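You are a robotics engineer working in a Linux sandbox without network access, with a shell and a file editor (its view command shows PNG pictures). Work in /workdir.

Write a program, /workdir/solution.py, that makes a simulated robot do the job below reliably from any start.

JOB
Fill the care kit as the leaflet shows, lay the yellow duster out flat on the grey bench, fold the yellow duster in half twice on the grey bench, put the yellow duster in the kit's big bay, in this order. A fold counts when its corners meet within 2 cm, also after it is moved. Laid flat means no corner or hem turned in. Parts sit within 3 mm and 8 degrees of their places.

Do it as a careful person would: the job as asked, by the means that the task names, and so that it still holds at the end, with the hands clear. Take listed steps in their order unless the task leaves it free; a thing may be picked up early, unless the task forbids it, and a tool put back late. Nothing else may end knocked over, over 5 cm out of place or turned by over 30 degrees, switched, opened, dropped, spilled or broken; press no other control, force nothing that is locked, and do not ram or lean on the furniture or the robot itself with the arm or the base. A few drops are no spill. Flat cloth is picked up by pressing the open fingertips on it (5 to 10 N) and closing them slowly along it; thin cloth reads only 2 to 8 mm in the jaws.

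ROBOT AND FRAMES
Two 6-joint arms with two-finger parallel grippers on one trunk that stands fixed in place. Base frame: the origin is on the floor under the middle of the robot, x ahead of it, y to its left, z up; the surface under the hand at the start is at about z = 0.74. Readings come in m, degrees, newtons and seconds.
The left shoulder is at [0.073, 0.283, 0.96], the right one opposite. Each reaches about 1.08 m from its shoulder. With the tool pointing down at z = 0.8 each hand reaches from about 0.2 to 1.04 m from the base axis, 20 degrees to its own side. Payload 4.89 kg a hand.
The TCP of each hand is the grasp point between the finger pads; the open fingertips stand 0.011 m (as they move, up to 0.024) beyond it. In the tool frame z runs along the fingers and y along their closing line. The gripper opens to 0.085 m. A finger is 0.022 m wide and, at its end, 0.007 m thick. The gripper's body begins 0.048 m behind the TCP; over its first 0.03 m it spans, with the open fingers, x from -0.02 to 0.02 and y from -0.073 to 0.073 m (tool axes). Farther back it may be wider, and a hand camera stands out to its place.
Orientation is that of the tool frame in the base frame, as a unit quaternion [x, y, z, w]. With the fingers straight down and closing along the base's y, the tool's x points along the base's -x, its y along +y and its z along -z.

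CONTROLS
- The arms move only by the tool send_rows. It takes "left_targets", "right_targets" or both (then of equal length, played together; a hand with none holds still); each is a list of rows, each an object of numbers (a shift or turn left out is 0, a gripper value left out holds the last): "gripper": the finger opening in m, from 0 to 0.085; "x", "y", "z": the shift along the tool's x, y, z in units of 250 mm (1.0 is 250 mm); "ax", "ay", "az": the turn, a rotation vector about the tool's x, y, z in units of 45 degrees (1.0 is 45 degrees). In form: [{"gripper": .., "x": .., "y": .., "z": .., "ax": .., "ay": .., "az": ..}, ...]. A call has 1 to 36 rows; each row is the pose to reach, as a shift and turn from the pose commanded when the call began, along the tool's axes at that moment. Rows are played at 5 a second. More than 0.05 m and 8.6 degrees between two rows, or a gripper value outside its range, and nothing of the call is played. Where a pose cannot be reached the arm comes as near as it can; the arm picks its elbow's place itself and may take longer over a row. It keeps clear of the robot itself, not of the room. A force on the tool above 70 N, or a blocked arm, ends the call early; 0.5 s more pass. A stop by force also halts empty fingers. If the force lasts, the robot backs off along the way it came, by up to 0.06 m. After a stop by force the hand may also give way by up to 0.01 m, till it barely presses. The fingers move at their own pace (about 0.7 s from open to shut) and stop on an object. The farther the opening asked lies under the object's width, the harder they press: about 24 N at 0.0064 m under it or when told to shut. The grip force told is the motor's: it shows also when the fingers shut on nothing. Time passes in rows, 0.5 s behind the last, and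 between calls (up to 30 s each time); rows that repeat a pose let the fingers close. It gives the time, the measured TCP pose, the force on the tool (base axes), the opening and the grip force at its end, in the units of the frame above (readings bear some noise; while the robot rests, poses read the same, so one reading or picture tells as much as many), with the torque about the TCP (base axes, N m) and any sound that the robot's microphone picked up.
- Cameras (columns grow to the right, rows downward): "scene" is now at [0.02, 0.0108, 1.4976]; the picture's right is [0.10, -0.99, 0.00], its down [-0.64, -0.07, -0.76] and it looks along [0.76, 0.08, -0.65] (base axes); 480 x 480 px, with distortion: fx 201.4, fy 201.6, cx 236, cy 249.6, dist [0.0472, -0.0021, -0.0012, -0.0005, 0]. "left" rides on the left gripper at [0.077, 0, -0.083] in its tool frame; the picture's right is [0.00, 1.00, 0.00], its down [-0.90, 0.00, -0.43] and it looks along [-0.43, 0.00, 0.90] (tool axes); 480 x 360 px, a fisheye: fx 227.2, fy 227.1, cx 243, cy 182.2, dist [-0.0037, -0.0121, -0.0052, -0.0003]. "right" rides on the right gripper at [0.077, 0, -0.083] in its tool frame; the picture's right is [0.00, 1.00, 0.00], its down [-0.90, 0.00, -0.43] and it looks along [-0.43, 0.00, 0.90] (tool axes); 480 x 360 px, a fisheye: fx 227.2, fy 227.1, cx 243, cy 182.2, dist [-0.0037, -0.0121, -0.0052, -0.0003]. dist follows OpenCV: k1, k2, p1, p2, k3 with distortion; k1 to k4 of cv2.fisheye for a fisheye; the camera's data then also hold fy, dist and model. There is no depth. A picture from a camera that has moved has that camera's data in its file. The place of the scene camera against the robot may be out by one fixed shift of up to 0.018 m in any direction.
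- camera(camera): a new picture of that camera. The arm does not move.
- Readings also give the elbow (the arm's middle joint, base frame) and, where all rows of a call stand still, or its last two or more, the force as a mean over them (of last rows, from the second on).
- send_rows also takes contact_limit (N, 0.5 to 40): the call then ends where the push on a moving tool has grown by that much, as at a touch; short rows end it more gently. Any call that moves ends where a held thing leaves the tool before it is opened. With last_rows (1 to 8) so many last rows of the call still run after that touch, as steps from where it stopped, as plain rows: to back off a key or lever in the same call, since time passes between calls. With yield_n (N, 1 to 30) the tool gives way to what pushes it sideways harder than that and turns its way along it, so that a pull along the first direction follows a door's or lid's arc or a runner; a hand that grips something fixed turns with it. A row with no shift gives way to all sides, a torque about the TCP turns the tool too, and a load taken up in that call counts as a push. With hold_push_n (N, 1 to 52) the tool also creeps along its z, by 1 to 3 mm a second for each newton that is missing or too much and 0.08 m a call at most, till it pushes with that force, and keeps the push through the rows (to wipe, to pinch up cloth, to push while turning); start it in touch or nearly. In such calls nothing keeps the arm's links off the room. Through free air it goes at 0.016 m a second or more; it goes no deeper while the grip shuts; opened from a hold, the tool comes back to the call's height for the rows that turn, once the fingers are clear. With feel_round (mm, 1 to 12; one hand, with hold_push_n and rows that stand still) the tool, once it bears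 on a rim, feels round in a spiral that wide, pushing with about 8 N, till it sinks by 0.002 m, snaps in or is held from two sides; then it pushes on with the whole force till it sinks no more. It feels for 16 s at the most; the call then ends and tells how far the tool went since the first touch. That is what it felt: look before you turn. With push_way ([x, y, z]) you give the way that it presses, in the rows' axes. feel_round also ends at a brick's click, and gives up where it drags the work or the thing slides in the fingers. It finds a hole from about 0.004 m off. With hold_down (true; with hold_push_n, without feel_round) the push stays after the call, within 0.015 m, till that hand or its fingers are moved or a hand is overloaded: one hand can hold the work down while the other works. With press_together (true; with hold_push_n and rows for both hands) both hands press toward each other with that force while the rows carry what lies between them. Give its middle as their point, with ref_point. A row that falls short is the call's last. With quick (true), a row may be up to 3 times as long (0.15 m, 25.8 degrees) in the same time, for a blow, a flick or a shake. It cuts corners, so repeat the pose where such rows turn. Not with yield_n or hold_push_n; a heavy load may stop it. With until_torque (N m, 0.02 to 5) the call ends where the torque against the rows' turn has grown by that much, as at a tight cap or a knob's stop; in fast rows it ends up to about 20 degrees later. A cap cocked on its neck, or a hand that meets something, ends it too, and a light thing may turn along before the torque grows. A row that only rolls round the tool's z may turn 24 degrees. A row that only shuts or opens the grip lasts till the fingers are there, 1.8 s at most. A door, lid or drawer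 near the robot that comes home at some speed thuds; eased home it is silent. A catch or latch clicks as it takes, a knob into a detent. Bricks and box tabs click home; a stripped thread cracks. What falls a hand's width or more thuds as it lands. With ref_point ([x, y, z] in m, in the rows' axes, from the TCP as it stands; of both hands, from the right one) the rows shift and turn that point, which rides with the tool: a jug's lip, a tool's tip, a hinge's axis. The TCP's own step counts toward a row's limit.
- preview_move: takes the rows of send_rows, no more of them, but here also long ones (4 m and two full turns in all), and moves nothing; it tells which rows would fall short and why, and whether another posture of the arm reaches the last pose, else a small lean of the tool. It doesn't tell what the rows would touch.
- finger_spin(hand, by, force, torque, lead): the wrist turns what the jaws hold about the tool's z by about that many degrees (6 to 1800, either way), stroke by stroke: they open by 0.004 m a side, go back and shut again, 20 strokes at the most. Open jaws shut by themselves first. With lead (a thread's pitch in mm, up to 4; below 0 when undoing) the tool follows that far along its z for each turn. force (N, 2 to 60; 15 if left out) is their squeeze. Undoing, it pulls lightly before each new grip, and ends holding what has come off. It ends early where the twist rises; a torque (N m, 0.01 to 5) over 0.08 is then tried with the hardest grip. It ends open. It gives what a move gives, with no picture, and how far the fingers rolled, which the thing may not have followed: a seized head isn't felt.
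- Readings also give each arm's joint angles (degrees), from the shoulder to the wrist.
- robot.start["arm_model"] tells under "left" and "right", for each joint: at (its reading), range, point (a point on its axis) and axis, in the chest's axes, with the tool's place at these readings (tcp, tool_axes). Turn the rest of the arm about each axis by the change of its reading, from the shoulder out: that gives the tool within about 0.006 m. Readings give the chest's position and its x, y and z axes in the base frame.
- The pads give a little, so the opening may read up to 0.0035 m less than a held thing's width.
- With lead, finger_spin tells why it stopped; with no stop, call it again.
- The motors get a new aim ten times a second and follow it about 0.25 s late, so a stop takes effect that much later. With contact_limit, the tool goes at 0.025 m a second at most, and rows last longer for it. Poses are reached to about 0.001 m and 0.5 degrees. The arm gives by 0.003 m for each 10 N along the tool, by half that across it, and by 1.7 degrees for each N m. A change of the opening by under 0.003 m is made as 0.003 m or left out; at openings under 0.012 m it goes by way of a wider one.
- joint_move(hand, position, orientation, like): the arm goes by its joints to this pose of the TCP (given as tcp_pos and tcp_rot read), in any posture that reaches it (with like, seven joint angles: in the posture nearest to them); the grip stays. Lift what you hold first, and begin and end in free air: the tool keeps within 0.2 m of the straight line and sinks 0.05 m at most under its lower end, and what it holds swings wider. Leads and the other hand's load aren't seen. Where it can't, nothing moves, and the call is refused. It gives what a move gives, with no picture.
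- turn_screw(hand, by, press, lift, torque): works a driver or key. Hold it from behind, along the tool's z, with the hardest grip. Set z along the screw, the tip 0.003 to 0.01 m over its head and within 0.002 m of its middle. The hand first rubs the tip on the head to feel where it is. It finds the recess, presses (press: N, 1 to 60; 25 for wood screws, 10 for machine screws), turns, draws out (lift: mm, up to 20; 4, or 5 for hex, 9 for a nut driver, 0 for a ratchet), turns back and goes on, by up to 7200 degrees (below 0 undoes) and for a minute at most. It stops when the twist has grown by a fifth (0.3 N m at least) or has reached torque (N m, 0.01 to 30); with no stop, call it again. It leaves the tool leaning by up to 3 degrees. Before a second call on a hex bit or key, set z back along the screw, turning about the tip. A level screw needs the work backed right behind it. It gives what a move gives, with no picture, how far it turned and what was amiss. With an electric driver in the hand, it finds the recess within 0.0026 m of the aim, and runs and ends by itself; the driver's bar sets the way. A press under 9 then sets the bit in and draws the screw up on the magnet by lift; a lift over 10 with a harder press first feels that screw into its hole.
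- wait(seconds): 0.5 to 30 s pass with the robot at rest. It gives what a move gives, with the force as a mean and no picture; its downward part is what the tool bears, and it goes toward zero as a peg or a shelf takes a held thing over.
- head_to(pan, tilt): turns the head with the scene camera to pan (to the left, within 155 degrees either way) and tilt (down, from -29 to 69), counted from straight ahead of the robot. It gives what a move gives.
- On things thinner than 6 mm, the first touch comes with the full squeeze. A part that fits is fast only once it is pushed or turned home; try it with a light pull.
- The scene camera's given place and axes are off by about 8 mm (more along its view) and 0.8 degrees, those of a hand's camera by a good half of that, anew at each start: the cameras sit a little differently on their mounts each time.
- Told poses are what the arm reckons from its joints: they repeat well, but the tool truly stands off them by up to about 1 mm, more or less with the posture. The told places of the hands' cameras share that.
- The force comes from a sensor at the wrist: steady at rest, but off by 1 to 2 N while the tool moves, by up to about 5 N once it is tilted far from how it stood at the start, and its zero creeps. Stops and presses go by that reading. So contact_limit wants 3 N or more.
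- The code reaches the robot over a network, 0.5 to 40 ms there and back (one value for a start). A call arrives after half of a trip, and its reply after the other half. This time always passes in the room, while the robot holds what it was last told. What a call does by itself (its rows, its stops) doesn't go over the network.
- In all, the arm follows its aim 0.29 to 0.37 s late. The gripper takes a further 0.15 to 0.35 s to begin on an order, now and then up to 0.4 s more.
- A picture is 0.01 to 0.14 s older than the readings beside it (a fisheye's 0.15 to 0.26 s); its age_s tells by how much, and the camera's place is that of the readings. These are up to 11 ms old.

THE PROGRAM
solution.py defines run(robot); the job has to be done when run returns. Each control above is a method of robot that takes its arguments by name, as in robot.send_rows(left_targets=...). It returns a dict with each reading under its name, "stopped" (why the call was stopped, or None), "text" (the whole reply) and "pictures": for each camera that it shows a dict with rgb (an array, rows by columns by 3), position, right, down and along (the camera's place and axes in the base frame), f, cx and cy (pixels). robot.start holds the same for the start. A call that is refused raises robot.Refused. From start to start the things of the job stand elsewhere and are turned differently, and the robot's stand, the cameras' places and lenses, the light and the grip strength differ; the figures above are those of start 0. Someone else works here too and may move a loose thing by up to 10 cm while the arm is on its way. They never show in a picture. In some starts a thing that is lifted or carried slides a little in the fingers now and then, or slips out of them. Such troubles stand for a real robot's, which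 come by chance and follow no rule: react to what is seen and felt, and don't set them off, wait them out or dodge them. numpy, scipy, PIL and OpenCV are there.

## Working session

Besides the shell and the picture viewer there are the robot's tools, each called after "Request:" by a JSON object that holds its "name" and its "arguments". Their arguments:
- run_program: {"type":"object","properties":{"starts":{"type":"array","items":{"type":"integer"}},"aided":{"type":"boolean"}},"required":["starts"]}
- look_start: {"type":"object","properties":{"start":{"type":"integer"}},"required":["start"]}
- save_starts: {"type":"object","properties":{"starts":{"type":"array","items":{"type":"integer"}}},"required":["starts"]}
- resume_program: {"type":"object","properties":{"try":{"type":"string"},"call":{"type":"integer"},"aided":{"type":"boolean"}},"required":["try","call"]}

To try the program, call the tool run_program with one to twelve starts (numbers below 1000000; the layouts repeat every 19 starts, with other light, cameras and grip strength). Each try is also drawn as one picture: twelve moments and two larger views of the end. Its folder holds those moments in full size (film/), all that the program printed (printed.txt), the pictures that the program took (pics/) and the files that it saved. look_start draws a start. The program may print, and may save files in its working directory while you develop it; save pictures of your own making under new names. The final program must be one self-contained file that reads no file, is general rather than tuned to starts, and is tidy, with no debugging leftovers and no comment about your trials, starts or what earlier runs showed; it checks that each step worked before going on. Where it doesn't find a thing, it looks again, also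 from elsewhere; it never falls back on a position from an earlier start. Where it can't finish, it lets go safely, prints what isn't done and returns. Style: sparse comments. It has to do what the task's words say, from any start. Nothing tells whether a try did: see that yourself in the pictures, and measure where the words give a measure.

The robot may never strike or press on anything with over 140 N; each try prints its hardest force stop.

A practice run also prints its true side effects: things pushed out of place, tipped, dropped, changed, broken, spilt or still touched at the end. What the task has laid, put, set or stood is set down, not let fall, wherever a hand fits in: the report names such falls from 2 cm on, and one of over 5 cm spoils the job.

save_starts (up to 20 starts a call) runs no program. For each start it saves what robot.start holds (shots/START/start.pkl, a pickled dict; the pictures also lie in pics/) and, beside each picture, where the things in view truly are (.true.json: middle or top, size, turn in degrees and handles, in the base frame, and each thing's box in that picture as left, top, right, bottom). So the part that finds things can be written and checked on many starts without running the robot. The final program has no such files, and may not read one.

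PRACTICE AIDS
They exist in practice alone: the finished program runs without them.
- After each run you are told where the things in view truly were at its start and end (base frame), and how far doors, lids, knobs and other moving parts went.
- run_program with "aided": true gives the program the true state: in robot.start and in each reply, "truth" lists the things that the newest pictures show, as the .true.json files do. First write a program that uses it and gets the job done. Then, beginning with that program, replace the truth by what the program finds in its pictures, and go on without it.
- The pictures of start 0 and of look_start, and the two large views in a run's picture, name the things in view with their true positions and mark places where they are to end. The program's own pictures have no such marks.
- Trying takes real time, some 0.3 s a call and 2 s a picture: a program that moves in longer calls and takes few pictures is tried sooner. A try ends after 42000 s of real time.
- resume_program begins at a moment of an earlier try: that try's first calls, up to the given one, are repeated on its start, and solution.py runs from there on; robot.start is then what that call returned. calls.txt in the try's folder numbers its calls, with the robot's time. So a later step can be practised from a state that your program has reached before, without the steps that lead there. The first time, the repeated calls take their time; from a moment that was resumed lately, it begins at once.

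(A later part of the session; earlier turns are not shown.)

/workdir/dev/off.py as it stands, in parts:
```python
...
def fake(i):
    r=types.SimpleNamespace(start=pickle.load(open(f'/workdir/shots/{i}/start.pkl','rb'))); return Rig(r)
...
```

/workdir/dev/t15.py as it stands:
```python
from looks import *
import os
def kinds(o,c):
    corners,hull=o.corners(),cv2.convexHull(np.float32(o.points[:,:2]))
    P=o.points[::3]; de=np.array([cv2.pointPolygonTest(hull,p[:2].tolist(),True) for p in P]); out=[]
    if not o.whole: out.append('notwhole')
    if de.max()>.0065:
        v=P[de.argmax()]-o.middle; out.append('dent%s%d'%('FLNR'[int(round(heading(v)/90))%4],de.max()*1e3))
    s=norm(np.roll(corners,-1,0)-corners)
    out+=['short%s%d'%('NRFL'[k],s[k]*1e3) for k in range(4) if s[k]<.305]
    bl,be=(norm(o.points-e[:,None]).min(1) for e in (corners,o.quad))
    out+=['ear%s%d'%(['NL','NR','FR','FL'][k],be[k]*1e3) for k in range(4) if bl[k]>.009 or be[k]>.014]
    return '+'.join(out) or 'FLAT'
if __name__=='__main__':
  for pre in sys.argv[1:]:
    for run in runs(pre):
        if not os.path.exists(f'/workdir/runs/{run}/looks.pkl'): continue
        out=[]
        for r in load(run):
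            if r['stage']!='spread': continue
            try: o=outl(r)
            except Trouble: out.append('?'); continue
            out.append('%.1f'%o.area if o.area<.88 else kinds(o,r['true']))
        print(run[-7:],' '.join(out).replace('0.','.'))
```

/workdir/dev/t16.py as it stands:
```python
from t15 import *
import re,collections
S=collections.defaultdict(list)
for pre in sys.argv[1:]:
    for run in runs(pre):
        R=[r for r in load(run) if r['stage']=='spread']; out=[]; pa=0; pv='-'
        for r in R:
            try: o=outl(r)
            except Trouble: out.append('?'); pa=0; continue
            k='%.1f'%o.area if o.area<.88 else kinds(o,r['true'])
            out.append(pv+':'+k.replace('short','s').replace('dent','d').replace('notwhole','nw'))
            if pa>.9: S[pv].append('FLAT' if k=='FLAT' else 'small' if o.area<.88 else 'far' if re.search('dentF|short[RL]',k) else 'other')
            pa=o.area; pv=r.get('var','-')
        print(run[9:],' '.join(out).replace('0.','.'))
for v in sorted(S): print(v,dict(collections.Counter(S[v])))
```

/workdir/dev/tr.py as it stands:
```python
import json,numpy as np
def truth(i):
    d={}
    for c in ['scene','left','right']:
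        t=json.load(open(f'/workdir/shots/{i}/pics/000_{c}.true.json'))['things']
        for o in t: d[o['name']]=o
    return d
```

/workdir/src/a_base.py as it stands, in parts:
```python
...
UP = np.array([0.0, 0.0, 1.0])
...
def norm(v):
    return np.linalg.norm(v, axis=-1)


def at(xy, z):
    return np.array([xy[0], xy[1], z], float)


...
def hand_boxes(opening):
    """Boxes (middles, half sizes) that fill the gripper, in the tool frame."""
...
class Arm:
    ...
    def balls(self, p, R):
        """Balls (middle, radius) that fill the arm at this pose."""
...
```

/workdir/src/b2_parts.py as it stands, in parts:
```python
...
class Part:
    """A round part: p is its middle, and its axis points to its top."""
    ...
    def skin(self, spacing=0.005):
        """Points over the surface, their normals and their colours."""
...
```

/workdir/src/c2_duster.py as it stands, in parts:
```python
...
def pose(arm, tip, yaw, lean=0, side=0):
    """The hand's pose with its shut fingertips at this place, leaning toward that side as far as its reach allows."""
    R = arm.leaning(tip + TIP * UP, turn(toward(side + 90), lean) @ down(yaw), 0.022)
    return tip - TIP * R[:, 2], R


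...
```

Request:
{"name": "run_program", "arguments": {"starts": [206,207,2,6,109,103,100,102], "aided": true}}

```text
start 206: the program ran to its end; ended at 641 s after 228 calls; force stops 0; side effects: none; picture: runs/091_start206/film.png
truly, at the start (base frame, m): green wax tin middle [0.596, -0.483, 0.766], turned -116.0 degrees; red wax tin middle [0.458, -0.332, 0.766], turned 123.0 degrees; oil bottle middle [0.714, -0.4, 0.79], turned 72.0 degrees; cream filler stick middle [0.484, -0.467, 0.783], turned -94.0 degrees; orange filler stick middle [0.508, -0.415, 0.783], turned -94.0 degrees; brown filler stick middle [0.598, -0.351, 0.783], turned -94.0 degrees; black filler stick middle [0.583, -0.412, 0.783], turned -94.0 degrees; round wax brush middle [0.789, -0.343, 0.753], turned -94.0 degrees; yellow duster middle [0.611, -0.104, 0.762], its own corners [[0.687, -0.066, 0.741], [0.695, -0.168, 0.749], [0.573, -0.056, 0.77], [0.602, -0.027, 0.741]], 19% lying open; grey bench top [0.745, -0.09, 0.74], turned -90.0 degrees; kit's big bay top [0.544, 0.235, 0.746], turned -90.0 degrees; polish parts board middle [0.593, -0.413, 0.744], turned -94.0 degrees; care kit tray middle [0.605, 0.235, 0.751], turned -90.0 degrees; care kit leaflet middle [0.926, -0.045, 0.873], turned -87.0 degrees
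truly, at the end (base frame, m): green wax tin middle [0.596, -0.483, 0.766], turned -116.0 degrees; red wax tin middle [0.461, -0.332, 0.766], turned 125.0 degrees; oil bottle middle [0.714, -0.4, 0.79], turned 72.0 degrees; cream filler stick middle [0.484, -0.467, 0.783], turned -94.0 degrees; orange filler stick middle [0.508, -0.415, 0.783], turned -94.0 degrees; brown filler stick middle [0.598, -0.351, 0.783], turned -94.0 degrees; black filler stick middle [0.583, -0.412, 0.783], turned -94.0 degrees; round wax brush middle [0.789, -0.343, 0.753], turned -94.0 degrees; yellow duster middle [0.586, -0.08, 0.741], its own corners [[0.742, 0.082, 0.741], [0.426, 0.074, 0.746], [0.43, -0.241, 0.741], [0.743, -0.232, 0.75]], 100% lying open; grey bench top [0.745, -0.09, 0.74], turned -90.0 degrees; kit's big bay top [0.544, 0.235, 0.746], turned -90.0 degrees; care kit tray middle [0.605, 0.235, 0.751], turned -90.0 degrees; polish parts board middle [0.593, -0.413, 0.744], turned -94.0 degrees; care kit leaflet middle [0.926, -0.045, 0.873], turned -87.0 degrees

start 207: the program ran to its end; ended at 730 s after 262 calls; force stops 0; side effects: duster is still touched; picture: runs/091_start207/film.png
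truly, at the start (base frame, m): green wax tin middle [0.798, -0.484, 0.766], turned 16.0 degrees; red wax tin middle [0.581, -0.349, 0.766], turned -93.0 degrees; oil bottle middle [0.785, -0.404, 0.79], turned 163.0 degrees; cream filler stick middle [0.57, -0.473, 0.783], turned -93.0 degrees; orange filler stick middle [0.592, -0.42, 0.783], turned -93.0 degrees; brown filler stick middle [0.68, -0.354, 0.783], turned -93.0 degrees; black filler stick middle [0.668, -0.415, 0.783], turned -93.0 degrees; round wax brush middle [0.76, -0.346, 0.788], turned 74.0 degrees; yellow duster middle [0.687, -0.069, 0.76], its own corners [[0.755, -0.032, 0.754], [0.763, -0.142, 0.741], [0.655, -0.023, 0.784], [0.698, 0.043, 0.741]], 21% lying open; grey bench top [0.845, -0.09, 0.74], turned -90.0 degrees; kit's big bay top [0.644, 0.235, 0.746], turned -90.0 degrees; polish parts board middle [0.678, -0.416, 0.744], turned -93.0 degrees; care kit tray middle [0.705, 0.235, 0.751], turned -90.0 degrees
truly, at the end (base frame, m): green wax tin middle [0.798, -0.484, 0.766], turned 16.0 degrees; red wax tin middle [0.581, -0.349, 0.766], turned -93.0 degrees; oil bottle middle [0.785, -0.404, 0.79], turned 163.0 degrees; cream filler stick middle [0.57, -0.473, 0.783], turned -93.0 degrees; orange filler stick middle [0.592, -0.42, 0.783], turned -93.0 degrees; black filler stick middle [0.668, -0.415, 0.783], turned -93.0 degrees; round wax brush middle [0.76, -0.346, 0.788], turned 74.0 degrees; yellow duster middle [0.673, -0.071, 0.743], its own corners [[0.515, -0.229, 0.741], [0.828, -0.228, 0.744], [0.832, 0.084, 0.747], [0.52, 0.085, 0.781]], 98% lying open; grey bench top [0.845, -0.09, 0.74], turned -90.0 degrees; kit's big bay top [0.644, 0.236, 0.746], turned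 -90.0 degrees; polish parts board middle [0.678, -0.416, 0.744], turned -93.0 degrees; care kit tray middle [0.705, 0.236, 0.751], turned -90.0 degrees; care kit leaflet middle [1.0, -0.133, 0.873], turned -82.0 degrees

start 2: the program ran to its end; ended at 613 s after 228 calls; force stops 0; side effects: none; picture: runs/091_start2/film.png
truly, at the start (base frame, m): green wax tin middle [0.511, -0.24, 0.766], turned 22.0 degrees; red wax tin middle [0.444, -0.337, 0.764], turned 176.0 degrees; oil bottle middle [0.732, -0.236, 0.79], turned -5.0 degrees; cream filler stick middle [0.514, -0.383, 0.783], turned -76.0 degrees; orange filler stick middle [0.52, -0.326, 0.783], turned -76.0 degrees; brown filler stick middle [0.586, -0.238, 0.783], turned -76.0 degrees; black filler stick middle [0.591, -0.3, 0.783], turned -76.0 degrees; round wax brush middle [0.699, -0.319, 0.788], turned 16.0 degrees; yellow duster middle [0.604, -0.014, 0.762], its own corners [[0.658, 0.052, 0.741], [0.701, -0.037, 0.741], [0.585, 0.015, 0.797], [0.57, 0.09, 0.741]], 20% lying open; grey bench top [0.745, 0.01, 0.74], turned -90.0 degrees; kit's big bay top [0.544, 0.335, 0.746], turned -90.0 degrees; polish parts board middle [0.601, -0.298, 0.744], turned -76.0 degrees; care kit tray middle [0.605, 0.335, 0.751], turned -90.0 degrees; care kit leaflet middle [0.915, 0.045, 0.873], turned -95.0 degrees
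truly, at the end (base frame, m): green wax tin middle [0.511, -0.24, 0.766], turned 22.0 degrees; red wax tin middle [0.444, -0.337, 0.764], turned 176.0 degrees; oil bottle middle [0.732, -0.236, 0.79], turned -5.0 degrees; cream filler stick middle [0.514, -0.383, 0.783], turned -76.0 degrees; orange filler stick middle [0.52, -0.326, 0.783], turned -76.0 degrees; brown filler stick middle [0.586, -0.238, 0.783], turned -76.0 degrees; black filler stick middle [0.591, -0.3, 0.783], turned -76.0 degrees; round wax brush middle [0.699, -0.319, 0.788], turned 16.0 degrees; yellow duster middle [0.579, 0.029, 0.743], its own corners [[0.429, -0.131, 0.741], [0.743, -0.118, 0.741], [0.699, 0.187, 0.741], [0.423, 0.183, 0.741]], 92% lying open; grey bench top [0.745, 0.01, 0.74], turned -90.0 degrees; kit's big bay top [0.544, 0.335, 0.746], turned -90.0 degrees; care kit tray middle [0.605, 0.335, 0.751], turned -90.0 degrees; polish parts board middle [0.601, -0.298, 0.744], turned -76.0 degrees; care kit leaflet middle [0.915, 0.045, 0.873], turned -95.0 degrees

start 6: the program ran to its end; ended at 652 s after 243 calls; force stops 0; side effects: none; picture: runs/091_start6/film.png
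truly, at the start (base frame, m): green wax tin middle [0.892, -0.367, 0.763], turned -48.0 degrees; red wax tin middle [0.668, -0.29, 0.766], turned -83.0 degrees; oil bottle middle [0.802, -0.334, 0.79], turned -70.0 degrees; cream filler stick middle [0.617, -0.42, 0.783], turned -97.0 degrees; orange filler stick middle [0.643, -0.369, 0.783], turned -97.0 degrees; brown filler stick middle [0.736, -0.309, 0.783], turned -97.0 degrees; black filler stick middle [0.719, -0.37, 0.783], turned -97.0 degrees; round wax brush middle [0.81, -0.434, 0.788], turned -83.0 degrees; yellow duster middle [0.729, -0.072, 0.761], its own corners [[0.77, -0.007, 0.741], [0.832, -0.082, 0.743], [0.684, -0.051, 0.79], [0.663, 0.025, 0.741]], 21% lying open; grey bench top [0.895, -0.04, 0.74], turned -90.0 degrees; kit's big bay top [0.694, 0.285, 0.746], turned -90.0 degrees; polish parts board middle [0.729, -0.371, 0.744], turned -97.0 degrees; care kit tray middle [0.755, 0.285, 0.751], turned -90.0 degrees
truly, at the end (base frame, m): green wax tin middle [0.892, -0.367, 0.763], turned -48.0 degrees; red wax tin middle [0.668, -0.29, 0.766], turned -83.0 degrees; oil bottle middle [0.802, -0.334, 0.79], turned -70.0 degrees; cream filler stick middle [0.617, -0.42, 0.783], turned -97.0 degrees; orange filler stick middle [0.643, -0.369, 0.783], turned -97.0 degrees; brown filler stick middle [0.736, -0.309, 0.783], turned -97.0 degrees; black filler stick middle [0.719, -0.37, 0.783], turned -97.0 degrees; round wax brush middle [0.81, -0.434, 0.788], turned -83.0 degrees; yellow duster middle [0.726, -0.026, 0.741], its own corners [[0.887, 0.13, 0.741], [0.883, -0.185, 0.741], [0.566, -0.183, 0.741], [0.57, 0.135, 0.741]], 100% lying open; grey bench top [0.895, -0.04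, 0.74], turned -90.0 degrees; kit's big bay top [0.694, 0.285, 0.746], turned -90.0 degrees; care kit tray middle [0.755, 0.285, 0.751], turned -90.0 degrees; polish parts board middle [0.729, -0.371, 0.744], turned -97.0 degrees; care kit leaflet middle [1.071, -0.017, 0.873], turned -96.0 degrees

start 109: the program ran to its end; ended at 617 s after 228 calls; force stops 0; side effects: none; picture: runs/091_start109/film.png
truly, at the start (base frame, m): green wax tin middle [0.723, -0.33, 0.766], turned -153.0 degrees; red wax tin middle [0.561, -0.363, 0.766], turned 90.0 degrees; oil bottle middle [0.75, -0.236, 0.79], turned -74.0 degrees; cream filler stick middle [0.515, -0.362, 0.783], turned -92.0 degrees; orange filler stick middle [0.537, -0.309, 0.783], turned -92.0 degrees; brown filler stick middle [0.624, -0.242, 0.783], turned -92.0 degrees; black filler stick middle [0.612, -0.303, 0.783], turned -92.0 degrees; round wax brush middle [0.654, -0.379, 0.788], turned 129.0 degrees; yellow duster middle [0.576, 0.027, 0.759], its own corners [[0.637, 0.057, 0.741], [0.66, -0.037, 0.741], [0.581, 0.069, 0.79], [0.558, 0.101, 0.741]], 20% lying open; grey bench top [0.795, 0.01, 0.74], turned -90.0 degrees; kit's big bay top [0.594, 0.335, 0.746], turned -90.0 degrees; polish parts board middle [0.622, -0.304, 0.744], turned -92.0 degrees; care kit tray middle [0.655, 0.335, 0.751], turned -90.0 degrees
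truly, at the end (base frame, m): green wax tin middle [0.723, -0.33, 0.766], turned -153.0 degrees; red wax tin middle [0.561, -0.363, 0.766], turned 90.0 degrees; oil bottle middle [0.75, -0.236, 0.79], turned -74.0 degrees; cream filler stick middle [0.515, -0.362, 0.783], turned -92.0 degrees; orange filler stick middle [0.537, -0.309, 0.783], turned -92.0 degrees; brown filler stick middle [0.624, -0.242, 0.783], turned -92.0 degrees; black filler stick middle [0.612, -0.303, 0.783], turned -92.0 degrees; round wax brush middle [0.654, -0.379, 0.788], turned 129.0 degrees; yellow duster middle [0.632, 0.022, 0.742], its own corners [[0.794, -0.129, 0.741], [0.478, -0.136, 0.743], [0.474, 0.179, 0.741], [0.789, 0.18, 0.741]], 97% lying open; grey bench top [0.795, 0.01, 0.74], turned -90.0 degrees; kit's big bay top [0.594, 0.335, 0.746], turned -90.0 degrees; care kit tray middle [0.655, 0.335, 0.751], turned -90.0 degrees; polish parts board middle [0.622, -0.304, 0.744], turned -92.0 degrees; care kit leaflet middle [0.947, -0.032, 0.873], turned -83.0 degrees

start 103: the program ran to its end; ended at 670 s after 251 calls; force stops 0; side effects: none; picture: runs/091_start103/film.png
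truly, at the start (base frame, m): green wax tin middle [0.798, -0.359, 0.766], turned 40.0 degrees; red wax tin middle [0.527, -0.306, 0.766], turned -83.0 degrees; oil bottle middle [0.595, -0.258, 0.79], turned -162.0 degrees; cream filler stick middle [0.571, -0.386, 0.783], turned -88.0 degrees; orange filler stick middle [0.589, -0.331, 0.783], turned -88.0 degrees; brown filler stick middle [0.671, -0.257, 0.783], turned -88.0 degrees; black filler stick middle [0.663, -0.32, 0.783], turned -88.0 degrees; round wax brush middle [0.492, -0.362, 0.78], turned 65.0 degrees; yellow duster middle [0.574, 0.037, 0.761], its own corners [[0.627, 0.062, 0.741], [0.672, -0.006, 0.741], [0.542, 0.08, 0.784], [0.516, 0.113, 0.741]], 20% lying open; grey bench top [0.795, 0.01, 0.74], turned -90.0 degrees; kit's big bay top [0.594, 0.335, 0.746], turned -90.0 degrees; polish parts board middle [0.673, -0.319, 0.744], turned -88.0 degrees; care kit tray middle [0.655, 0.335, 0.751], turned -90.0 degrees
truly, at the end (base frame, m): green wax tin middle [0.798, -0.359, 0.766], turned 40.0 degrees; red wax tin middle [0.527, -0.306, 0.766], turned -83.0 degrees; oil bottle middle [0.595, -0.258, 0.79], turned -162.0 degrees; cream filler stick middle [0.571, -0.386, 0.783], turned -88.0 degrees; orange filler stick middle [0.589, -0.331, 0.783], turned -88.0 degrees; brown filler stick middle [0.671, -0.257, 0.783], turned -88.0 degrees; black filler stick middle [0.663, -0.32, 0.783], turned -88.0 degrees; round wax brush middle [0.492, -0.362, 0.78], turned 65.0 degrees; yellow duster middle [0.634, 0.026, 0.741], its own corners [[0.478, 0.185, 0.741], [0.791, 0.185, 0.741], [0.792, -0.131, 0.741], [0.477, -0.131, 0.741]], 99% lying open; grey bench top [0.795, 0.01,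 0.74], turned -90.0 degrees; kit's big bay top [0.594, 0.335, 0.746], turned -90.0 degrees; care kit tray middle [0.655, 0.335, 0.751], turned -90.0 degrees; care kit leaflet middle [0.943, -0.017, 0.873], turned -89.0 degrees; polish parts board middle [0.673, -0.319, 0.744], turned -88.0 degrees

start 100: the program ran to its end; ended at 658 s after 228 calls; force stops 0; side effects: none; picture: runs/091_start100/film.png
truly, at the start (base frame, m): green wax tin middle [0.552, -0.305, 0.766], turned -106.0 degrees; red wax tin middle [0.419, -0.189, 0.766], turned 151.0 degrees; oil bottle middle [0.587, -0.181, 0.79], turned 21.0 degrees; cream filler stick middle [0.447, -0.321, 0.783], turned -81.0 degrees; orange filler stick middle [0.459, -0.265, 0.783], turned -81.0 degrees; brown filler stick middle [0.532, -0.183, 0.783], turned -81.0 degrees; black filler stick middle [0.531, -0.245, 0.783], turned -81.0 degrees; round wax brush middle [0.71, -0.241, 0.78], turned -5.0 degrees; yellow duster middle [0.524, 0.035, 0.764], its own corners [[0.578, 0.054, 0.741], [0.593, -0.029, 0.741], [0.506, 0.065, 0.807], [0.545, 0.136, 0.741]], 20% lying open; grey bench top [0.695, 0.06, 0.74], turned -90.0 degrees; kit's big bay top [0.494, 0.385, 0.746], turned -90.0 degrees; care kit tray middle [0.555, 0.385, 0.751], turned -90.0 degrees; polish parts board middle [0.541, -0.244, 0.744], turned -81.0 degrees; care kit leaflet middle [0.842, 0.028, 0.873], turned -84.0 degrees
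truly, at the end (base frame, m): green wax tin middle [0.552, -0.305, 0.766], turned -106.0 degrees; red wax tin middle [0.426, -0.189, 0.766], turned 152.0 degrees; oil bottle middle [0.587, -0.181, 0.79], turned 21.0 degrees; cream filler stick middle [0.447, -0.321, 0.783], turned -81.0 degrees; orange filler stick middle [0.459, -0.265, 0.783], turned -81.0 degrees; brown filler stick middle [0.532, -0.183, 0.783], turned -81.0 degrees; black filler stick middle [0.531, -0.245, 0.783], turned -81.0 degrees; round wax brush middle [0.71, -0.241, 0.78], turned -5.0 degrees; yellow duster middle [0.535, 0.073, 0.741], its own corners [[0.692, 0.233, 0.741], [0.378, 0.231, 0.741], [0.378, -0.085, 0.741], [0.694, -0.082, 0.744]], 100% lying open; grey bench top [0.695, 0.06, 0.74], turned -90.0 degrees; kit's big bay top [0.494, 0.385, 0.746], turned -90.0 degrees; care kit tray middle [0.555, 0.385, 0.751], turned -90.0 degrees; polish parts board middle [0.541, -0.244, 0.744], turned -81.0 degrees; care kit leaflet middle [0.842, 0.028, 0.873], turned -84.0 degrees

start 102: the program ran to its end; ended at 591 s after 223 calls; force stops 0; side effects: none; picture: runs/091_start102/film.png
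truly, at the start (base frame, m): green wax tin middle [0.569, -0.404, 0.766], turned 20.0 degrees; red wax tin middle [0.388, -0.284, 0.766], turned -99.0 degrees; oil bottle middle [0.499, -0.431, 0.79], turned 47.0 degrees; cream filler stick middle [0.413, -0.422, 0.783], turned -88.0 degrees; orange filler stick middle [0.432, -0.368, 0.783], turned -88.0 degrees; brown filler stick middle [0.515, -0.295, 0.783], turned -88.0 degrees; black filler stick middle [0.507, -0.358, 0.783], turned -88.0 degrees; round wax brush middle [0.703, -0.298, 0.78], turned 75.0 degrees; yellow duster middle [0.47, -0.079, 0.758], its own corners [[0.526, -0.047, 0.741], [0.581, -0.102, 0.741], [0.399, -0.061, 0.741], [0.449, 0.019, 0.741]], 23% lying open; grey bench top [0.695, -0.04, 0.74], turned -90.0 degrees; kit's big bay top [0.494, 0.285, 0.746], turned -90.0 degrees; polish parts board middle [0.517, -0.357, 0.744], turned -88.0 degrees; care kit tray middle [0.555, 0.285, 0.751], turned -90.0 degrees; care kit leaflet middle [0.85, 0.002, 0.873], turned -88.0 degrees
truly, at the end (base frame, m): green wax tin middle [0.569, -0.404, 0.766], turned 20.0 degrees; red wax tin middle [0.411, -0.282, 0.766], turned -97.0 degrees; oil bottle middle [0.499, -0.431, 0.79], turned 47.0 degrees; cream filler stick middle [0.413, -0.422, 0.783], turned -88.0 degrees; orange filler stick middle [0.432, -0.368, 0.783], turned -88.0 degrees; brown filler stick middle [0.515, -0.295, 0.783], turned -88.0 degrees; black filler stick middle [0.507, -0.358, 0.783], turned -88.0 degrees; round wax brush middle [0.703, -0.298, 0.78], turned 75.0 degrees; yellow duster middle [0.536, -0.027, 0.741], its own corners [[0.696, -0.184, 0.741], [0.693, 0.133, 0.743], [0.377, 0.13, 0.741],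 [0.379, -0.185, 0.741]], 100% lying open; grey bench top [0.695, -0.04, 0.74], turned -90.0 degrees; kit's big bay top [0.494, 0.285, 0.746], turned -90.0 degrees; care kit tray middle [0.555, 0.285, 0.751], turned -90.0 degrees; polish parts board middle [0.517, -0.357, 0.744], turned -88.0 degrees; care kit leaflet middle [0.85, 0.002, 0.873], turned -88.0 degrees
```

```bash
cd /workdir/dev && python3 t16.py 091; grep -h "duster:" ../runs/091*/log.txt | cut -c1-90 | sort | uniq -c; grep -h forces ../runs/091_start{2,100}/log.txt | head -14 | cut -c1-100
```

```text
2 -:.2 I:.4 j:.7 K:dF14+sR290 I:dL13+sF297 J:FLAT K:dF15+sL292 I:FLAT J:FLAT K:FLAT I:FLAT J:dF20 K:dF24+sL290
6 -:.2 -:.2 K:.6 I:.7 J:dF16 k:FLAT i:FLAT j:dN11+sR265 K:dF6 i:FLAT j:FLAT k:FLAT i:FLAT j:FLAT
100 -:.2 K:.6 i:nw+dN16+sL291+earNL3 J:FLAT K:dF14+sR288 I:FLAT J:FLAT K:FLAT I:FLAT J:FLAT K:FLAT I:FLAT J:FLAT
102 -:.2 -:.2 K:.8 i:dR7+sR288 J:dF18 K:FLAT I:FLAT J:FLAT K:FLAT I:FLAT J:dF17 K:FLAT I:FLAT
103 -:.2 K:.3 I:.5 -:.5 K:.5 -:.2 J:nw+dR35+sR273+sF288+earNL14+earFL14 K:FLAT I:FLAT J:FLAT K:FLAT I:FLAT J:FLAT K:FLAT
109 -:.2 K:.4 i:.7 J:dF15+sL290 K:dF11+sL291 I:FLAT J:FLAT K:FLAT I:FLAT J:FLAT K:dF8+sR285 I:dL9+sF277 J:dF17
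206 -:.2 I:.6 j:nw+dR6+sR290 K:FLAT I:FLAT J:FLAT K:dF17+sR288+earFR5 I:FLAT J:FLAT K:dF10+sL288 I:dF16+earNL12 J:earNR9 K:FLAT
207 -:.2 J:.3 K:.5 i:.6 J:FLAT k:nw I:FLAT J:dF19 K:dF10+sR282+sL297 I:nw J:FLAT k:dN17+sR294 i:nw+dL13+sN290+sL304+earNL11+earFL14 J:FLAT
I {'other': 3, 'FLAT': 15, 'far': 1}
J {'FLAT': 15, 'far': 5, 'other': 1}
K {'far': 9, 'FLAT': 12}
i {'FLAT': 3, 'far': 1}
j {'far': 1, 'FLAT': 2}
k {'FLAT': 2, 'other': 1, 'far': 1}
      2 duster: it slipped out of the fingers
      1 duster: stopped in row 3 (left hand): the held thing left the tool; the commanded pose is 
      2 duster: the fingers did not get hold of it
[36 83s 300r]   forces [array([-0.1, -0.4,  0.2]), array([0. , 0.1, 0.9])]
[53 126s 557r]   forces [array([-0.1, -0.5,  0.4]), array([1.2, 0.5, 4. ])]
[70 167s 726r]   forces [array([-0.3, -0.1,  0.8]), array([-0.5, -1. ,  6.1])]
[87 209s 900r]   forces [array([-0.2, -0.2,  0.6]), array([-0.2,  0.2,  0. ])]
[104 260s 1095r]   forces [array([-1.2,  0.2,  0.3]), array([-0.6,  0.3,  0.5])]
[121 310s 1288r]   forces [array([0.5, 0.9, 6.8]), array([-0.4,  0.5,  0.6])]
[138 360s 1484r]   forces [array([-0.7, -0.3,  0.3]), array([0.2, 1.5, 0.2])]
[155 408s 1648r]   forces [array([-0.4, -2.2,  0.4]), array([-0.4,  2.6,  0.1])]
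[172 453s 1811r]   forces [array([-0.2, -0.6,  0.7]), array([-0.2,  0.9,  0.7])]
[189 504s 2020r]   forces [array([-0.4, -0.6,  0.4]), array([0.2, 0.5, 0.4])]
[206 554s 2232r]   forces [array([-1.1, -0.7,  0.5]), array([0.5, 0.3, 0.5])]
[223 600s 2409r]   forces [array([-0.9, -0.5, 11.8]), array([0.4, 0.7, 0.6])]
[36 80s 329r]   forces [array([0.2, 0.1, 0.9]), array([-0.2, -0.5,  2.5])]
[53 125s 541r]   forces [array([ 0.7, -0.5, -0.2]), array([ 0.2, -0.2, -0.9])]
```

```bash
cd /workdir/dev && cat > t18.py <<'E'
from off import *
for lay_,bx,by,tin in (102%19,.695,-.04,[0.388,-0.284,0.766]),(100%19,.695,.06,[0.419,-0.189,0.766]),(206%19,.745,-.09,[0.458,-0.332,0.766]),(2,.745,.01,[0.511,-0.24,0.766]),(207%19,.845,-.09,[0.581,-0.349,0.766]),(6,.895,-.04,[0.668,-0.29,0.766]):
    rig=fake(lay_); arm=rig.right; sk=Part('red tin',tin,UP).skin(.003)[0]; front=bx-.34; y=by+.02-.006-.144
    for name,steps in ('I',[(.1,.8,0),(.266,.765,-40),(.273,.749,-40),(.273,.745,0)]),('J',[(.1,.8,0),(.248,.765,-50),(.267,.75,-50),(.273,.745,0)]),('i',[(.165,.845,0),(.089,.765,40),(.082,.749,40),(.082,.745,0)]):
        best=(1,); bb=(1,)
        for a,b in zip(steps,steps[1:]):
            for x,z,l in np.linspace(a,b,10):
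                p,R=pose(arm,at([front+x,y],z),90,l); m,s=hand_boxes(0)
                d=norm(np.maximum(abs(((sk-p)@R)[:,None]-m)-s,0)); i,j=np.unravel_index(d.argmin(),d.shape)
                best=min(best,(round(d.min(),4),int(j),round(l),((sk[i]-p)@R).round(3).tolist()))
                c,r=arm.balls(p,R); d=norm(sk[:,None]-c)-r; bb=min(bb,(round(d.min(),4),int(d.min(0).argmin()//9),round(l)))
        print(lay_,name,best,bb)
E
python3 t18.py; sed -n 1,40p ../src/b2_parts.py
```

```text
7 I (np.float64(0.0947), 4, 0, [0.091, 0.059, 0.041]) (np.float64(0.0641), 2, -40)
7 J (np.float64(0.0845), 10, -50, [0.111, 0.108, -0.133]) (np.float64(0.0183), 2, -50)
7 i (np.float64(0.0559), 10, 0, [0.102, 0.029, -0.014]) (np.float64(0.0541), 7, 0)
5 I (np.float64(0.0885), 0, 0, [0.095, 0.031, 0.041]) (np.float64(0.0666), 2, -40)
5 J (np.float64(0.0651), 10, -50, [0.113, 0.089, -0.11]) (np.float64(0.0209), 2, -50)
5 i (np.float64(0.0557), 10, 0, [0.1, 0.023, -0.014]) (np.float64(0.048), 7, 0)
16 I (np.float64(0.0853), 0, 0, [0.089, 0.039, 0.041]) (np.float64(0.0609), 2, -40)
16 J (np.float64(0.0711), 10, -50, [0.109, 0.096, -0.118]) (np.float64(0.0202), 2, -50)
16 i (np.float64(0.0557), 10, 0, [0.1, 0.023, -0.014]) (np.float64(0.0478), 7, 0)
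2 I (np.float64(0.064), 10, -40, [0.114, 0.087, -0.093]) (np.float64(0.0648), 2, -40)
2 J (np.float64(0.039), 10, -50, [0.111, 0.062, -0.078]) (np.float64(0.0301), 2, -50)
2 i (np.float64(0.0397), 10, 40, [0.111, -0.014, -0.032]) (np.float64(0.0371), 7, 40)
17 I (np.float64(0.084), 10, -27, [0.12, 0.097, -0.031]) (np.float64(0.0613), 2, -40)
17 J (np.float64(0.0601), 10, -50, [0.117, 0.083, -0.105]) (np.float64(0.027), 2, -50)
17 i (np.float64(0.056), 10, 0, [0.106, 0.007, -0.014]) (np.float64(0.0505), 7, 0)
6 I (np.float64(0.0588), 10, -40, [0.114, 0.082, -0.089]) (np.float64(0.0655), 7, -40)
6 J (np.float64(0.0347), 10, -50, [0.111, 0.058, -0.073]) (np.float64(0.0424), 7, -50)
6 i (np.float64(0.0354), 10, 40, [0.111, -0.019, -0.036]) (np.float64(0.0342), 7, 40)


# ---------------------------------------------------------------- the parts

def stick(colour):
    return [(0, 7, colour), (0.9, 7.8, colour), (64, 7.8, colour), (70, 4.9, colour)]


def tin(colour):
    return [(0, 23.6, "white"), (0.4, 24, "olive"), (24, 24.3, colour), (24.1, 25, colour), (34.5, 25.2, colour),
            (36, 24.4, colour)]


# Rings from foot to top: height and radius in mm, and the colour from there upward.
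SHAPES = {
    "cream stick": stick("cream"), "orange stick": stick("orange"),
    "brown stick": stick("brown"), "black stick": stick("black"),
    "brush": [(0, 11.3, "tan"), (33, 11.5, "tan"), (40.5, 12.8, "steel"), (53, 12.6, "bristle"),
              (74, 14.4, "bristle"), (80, 12.8, "bristle")],
    "green tin": tin("green"), "red tin": tin("red"),
    "bottle": [(0, 16.6, "amber"), (20.5, 17.1, "cream"), (51.5, 17.1, "amber"), (55.5, 16.8, "amber"),
               (67, 9, "amber"), (69.5, 9, "white"), (69.6, 10.6, "white"), (84, 10.5, "white")],
}
SURE = 0.45


def frame(axis):
    """Axes whose z is this one."""
    x = unit(np.cross([0, 1, 0] if abs(axis[1]) < 0.8 else [1, 0, 0], axis))
    return np.column_stack([x, np.cross(axis, x), axis])


class Part:
    """A round part: p is its middle, and its axis points to its top."""

    def __init__(self, name, p, axis=UP):
        self.name, self.p, self.R = name, np.array(p, float), frame(unit(axis))
        z, r, colours = zip(*SHAPES[name])
        self.height, self.radius = z[-1] / 1000, max(r) / 1000
        self.z = np.array([0, *z, z[-1]]) / 1000 - self.height / 2
```

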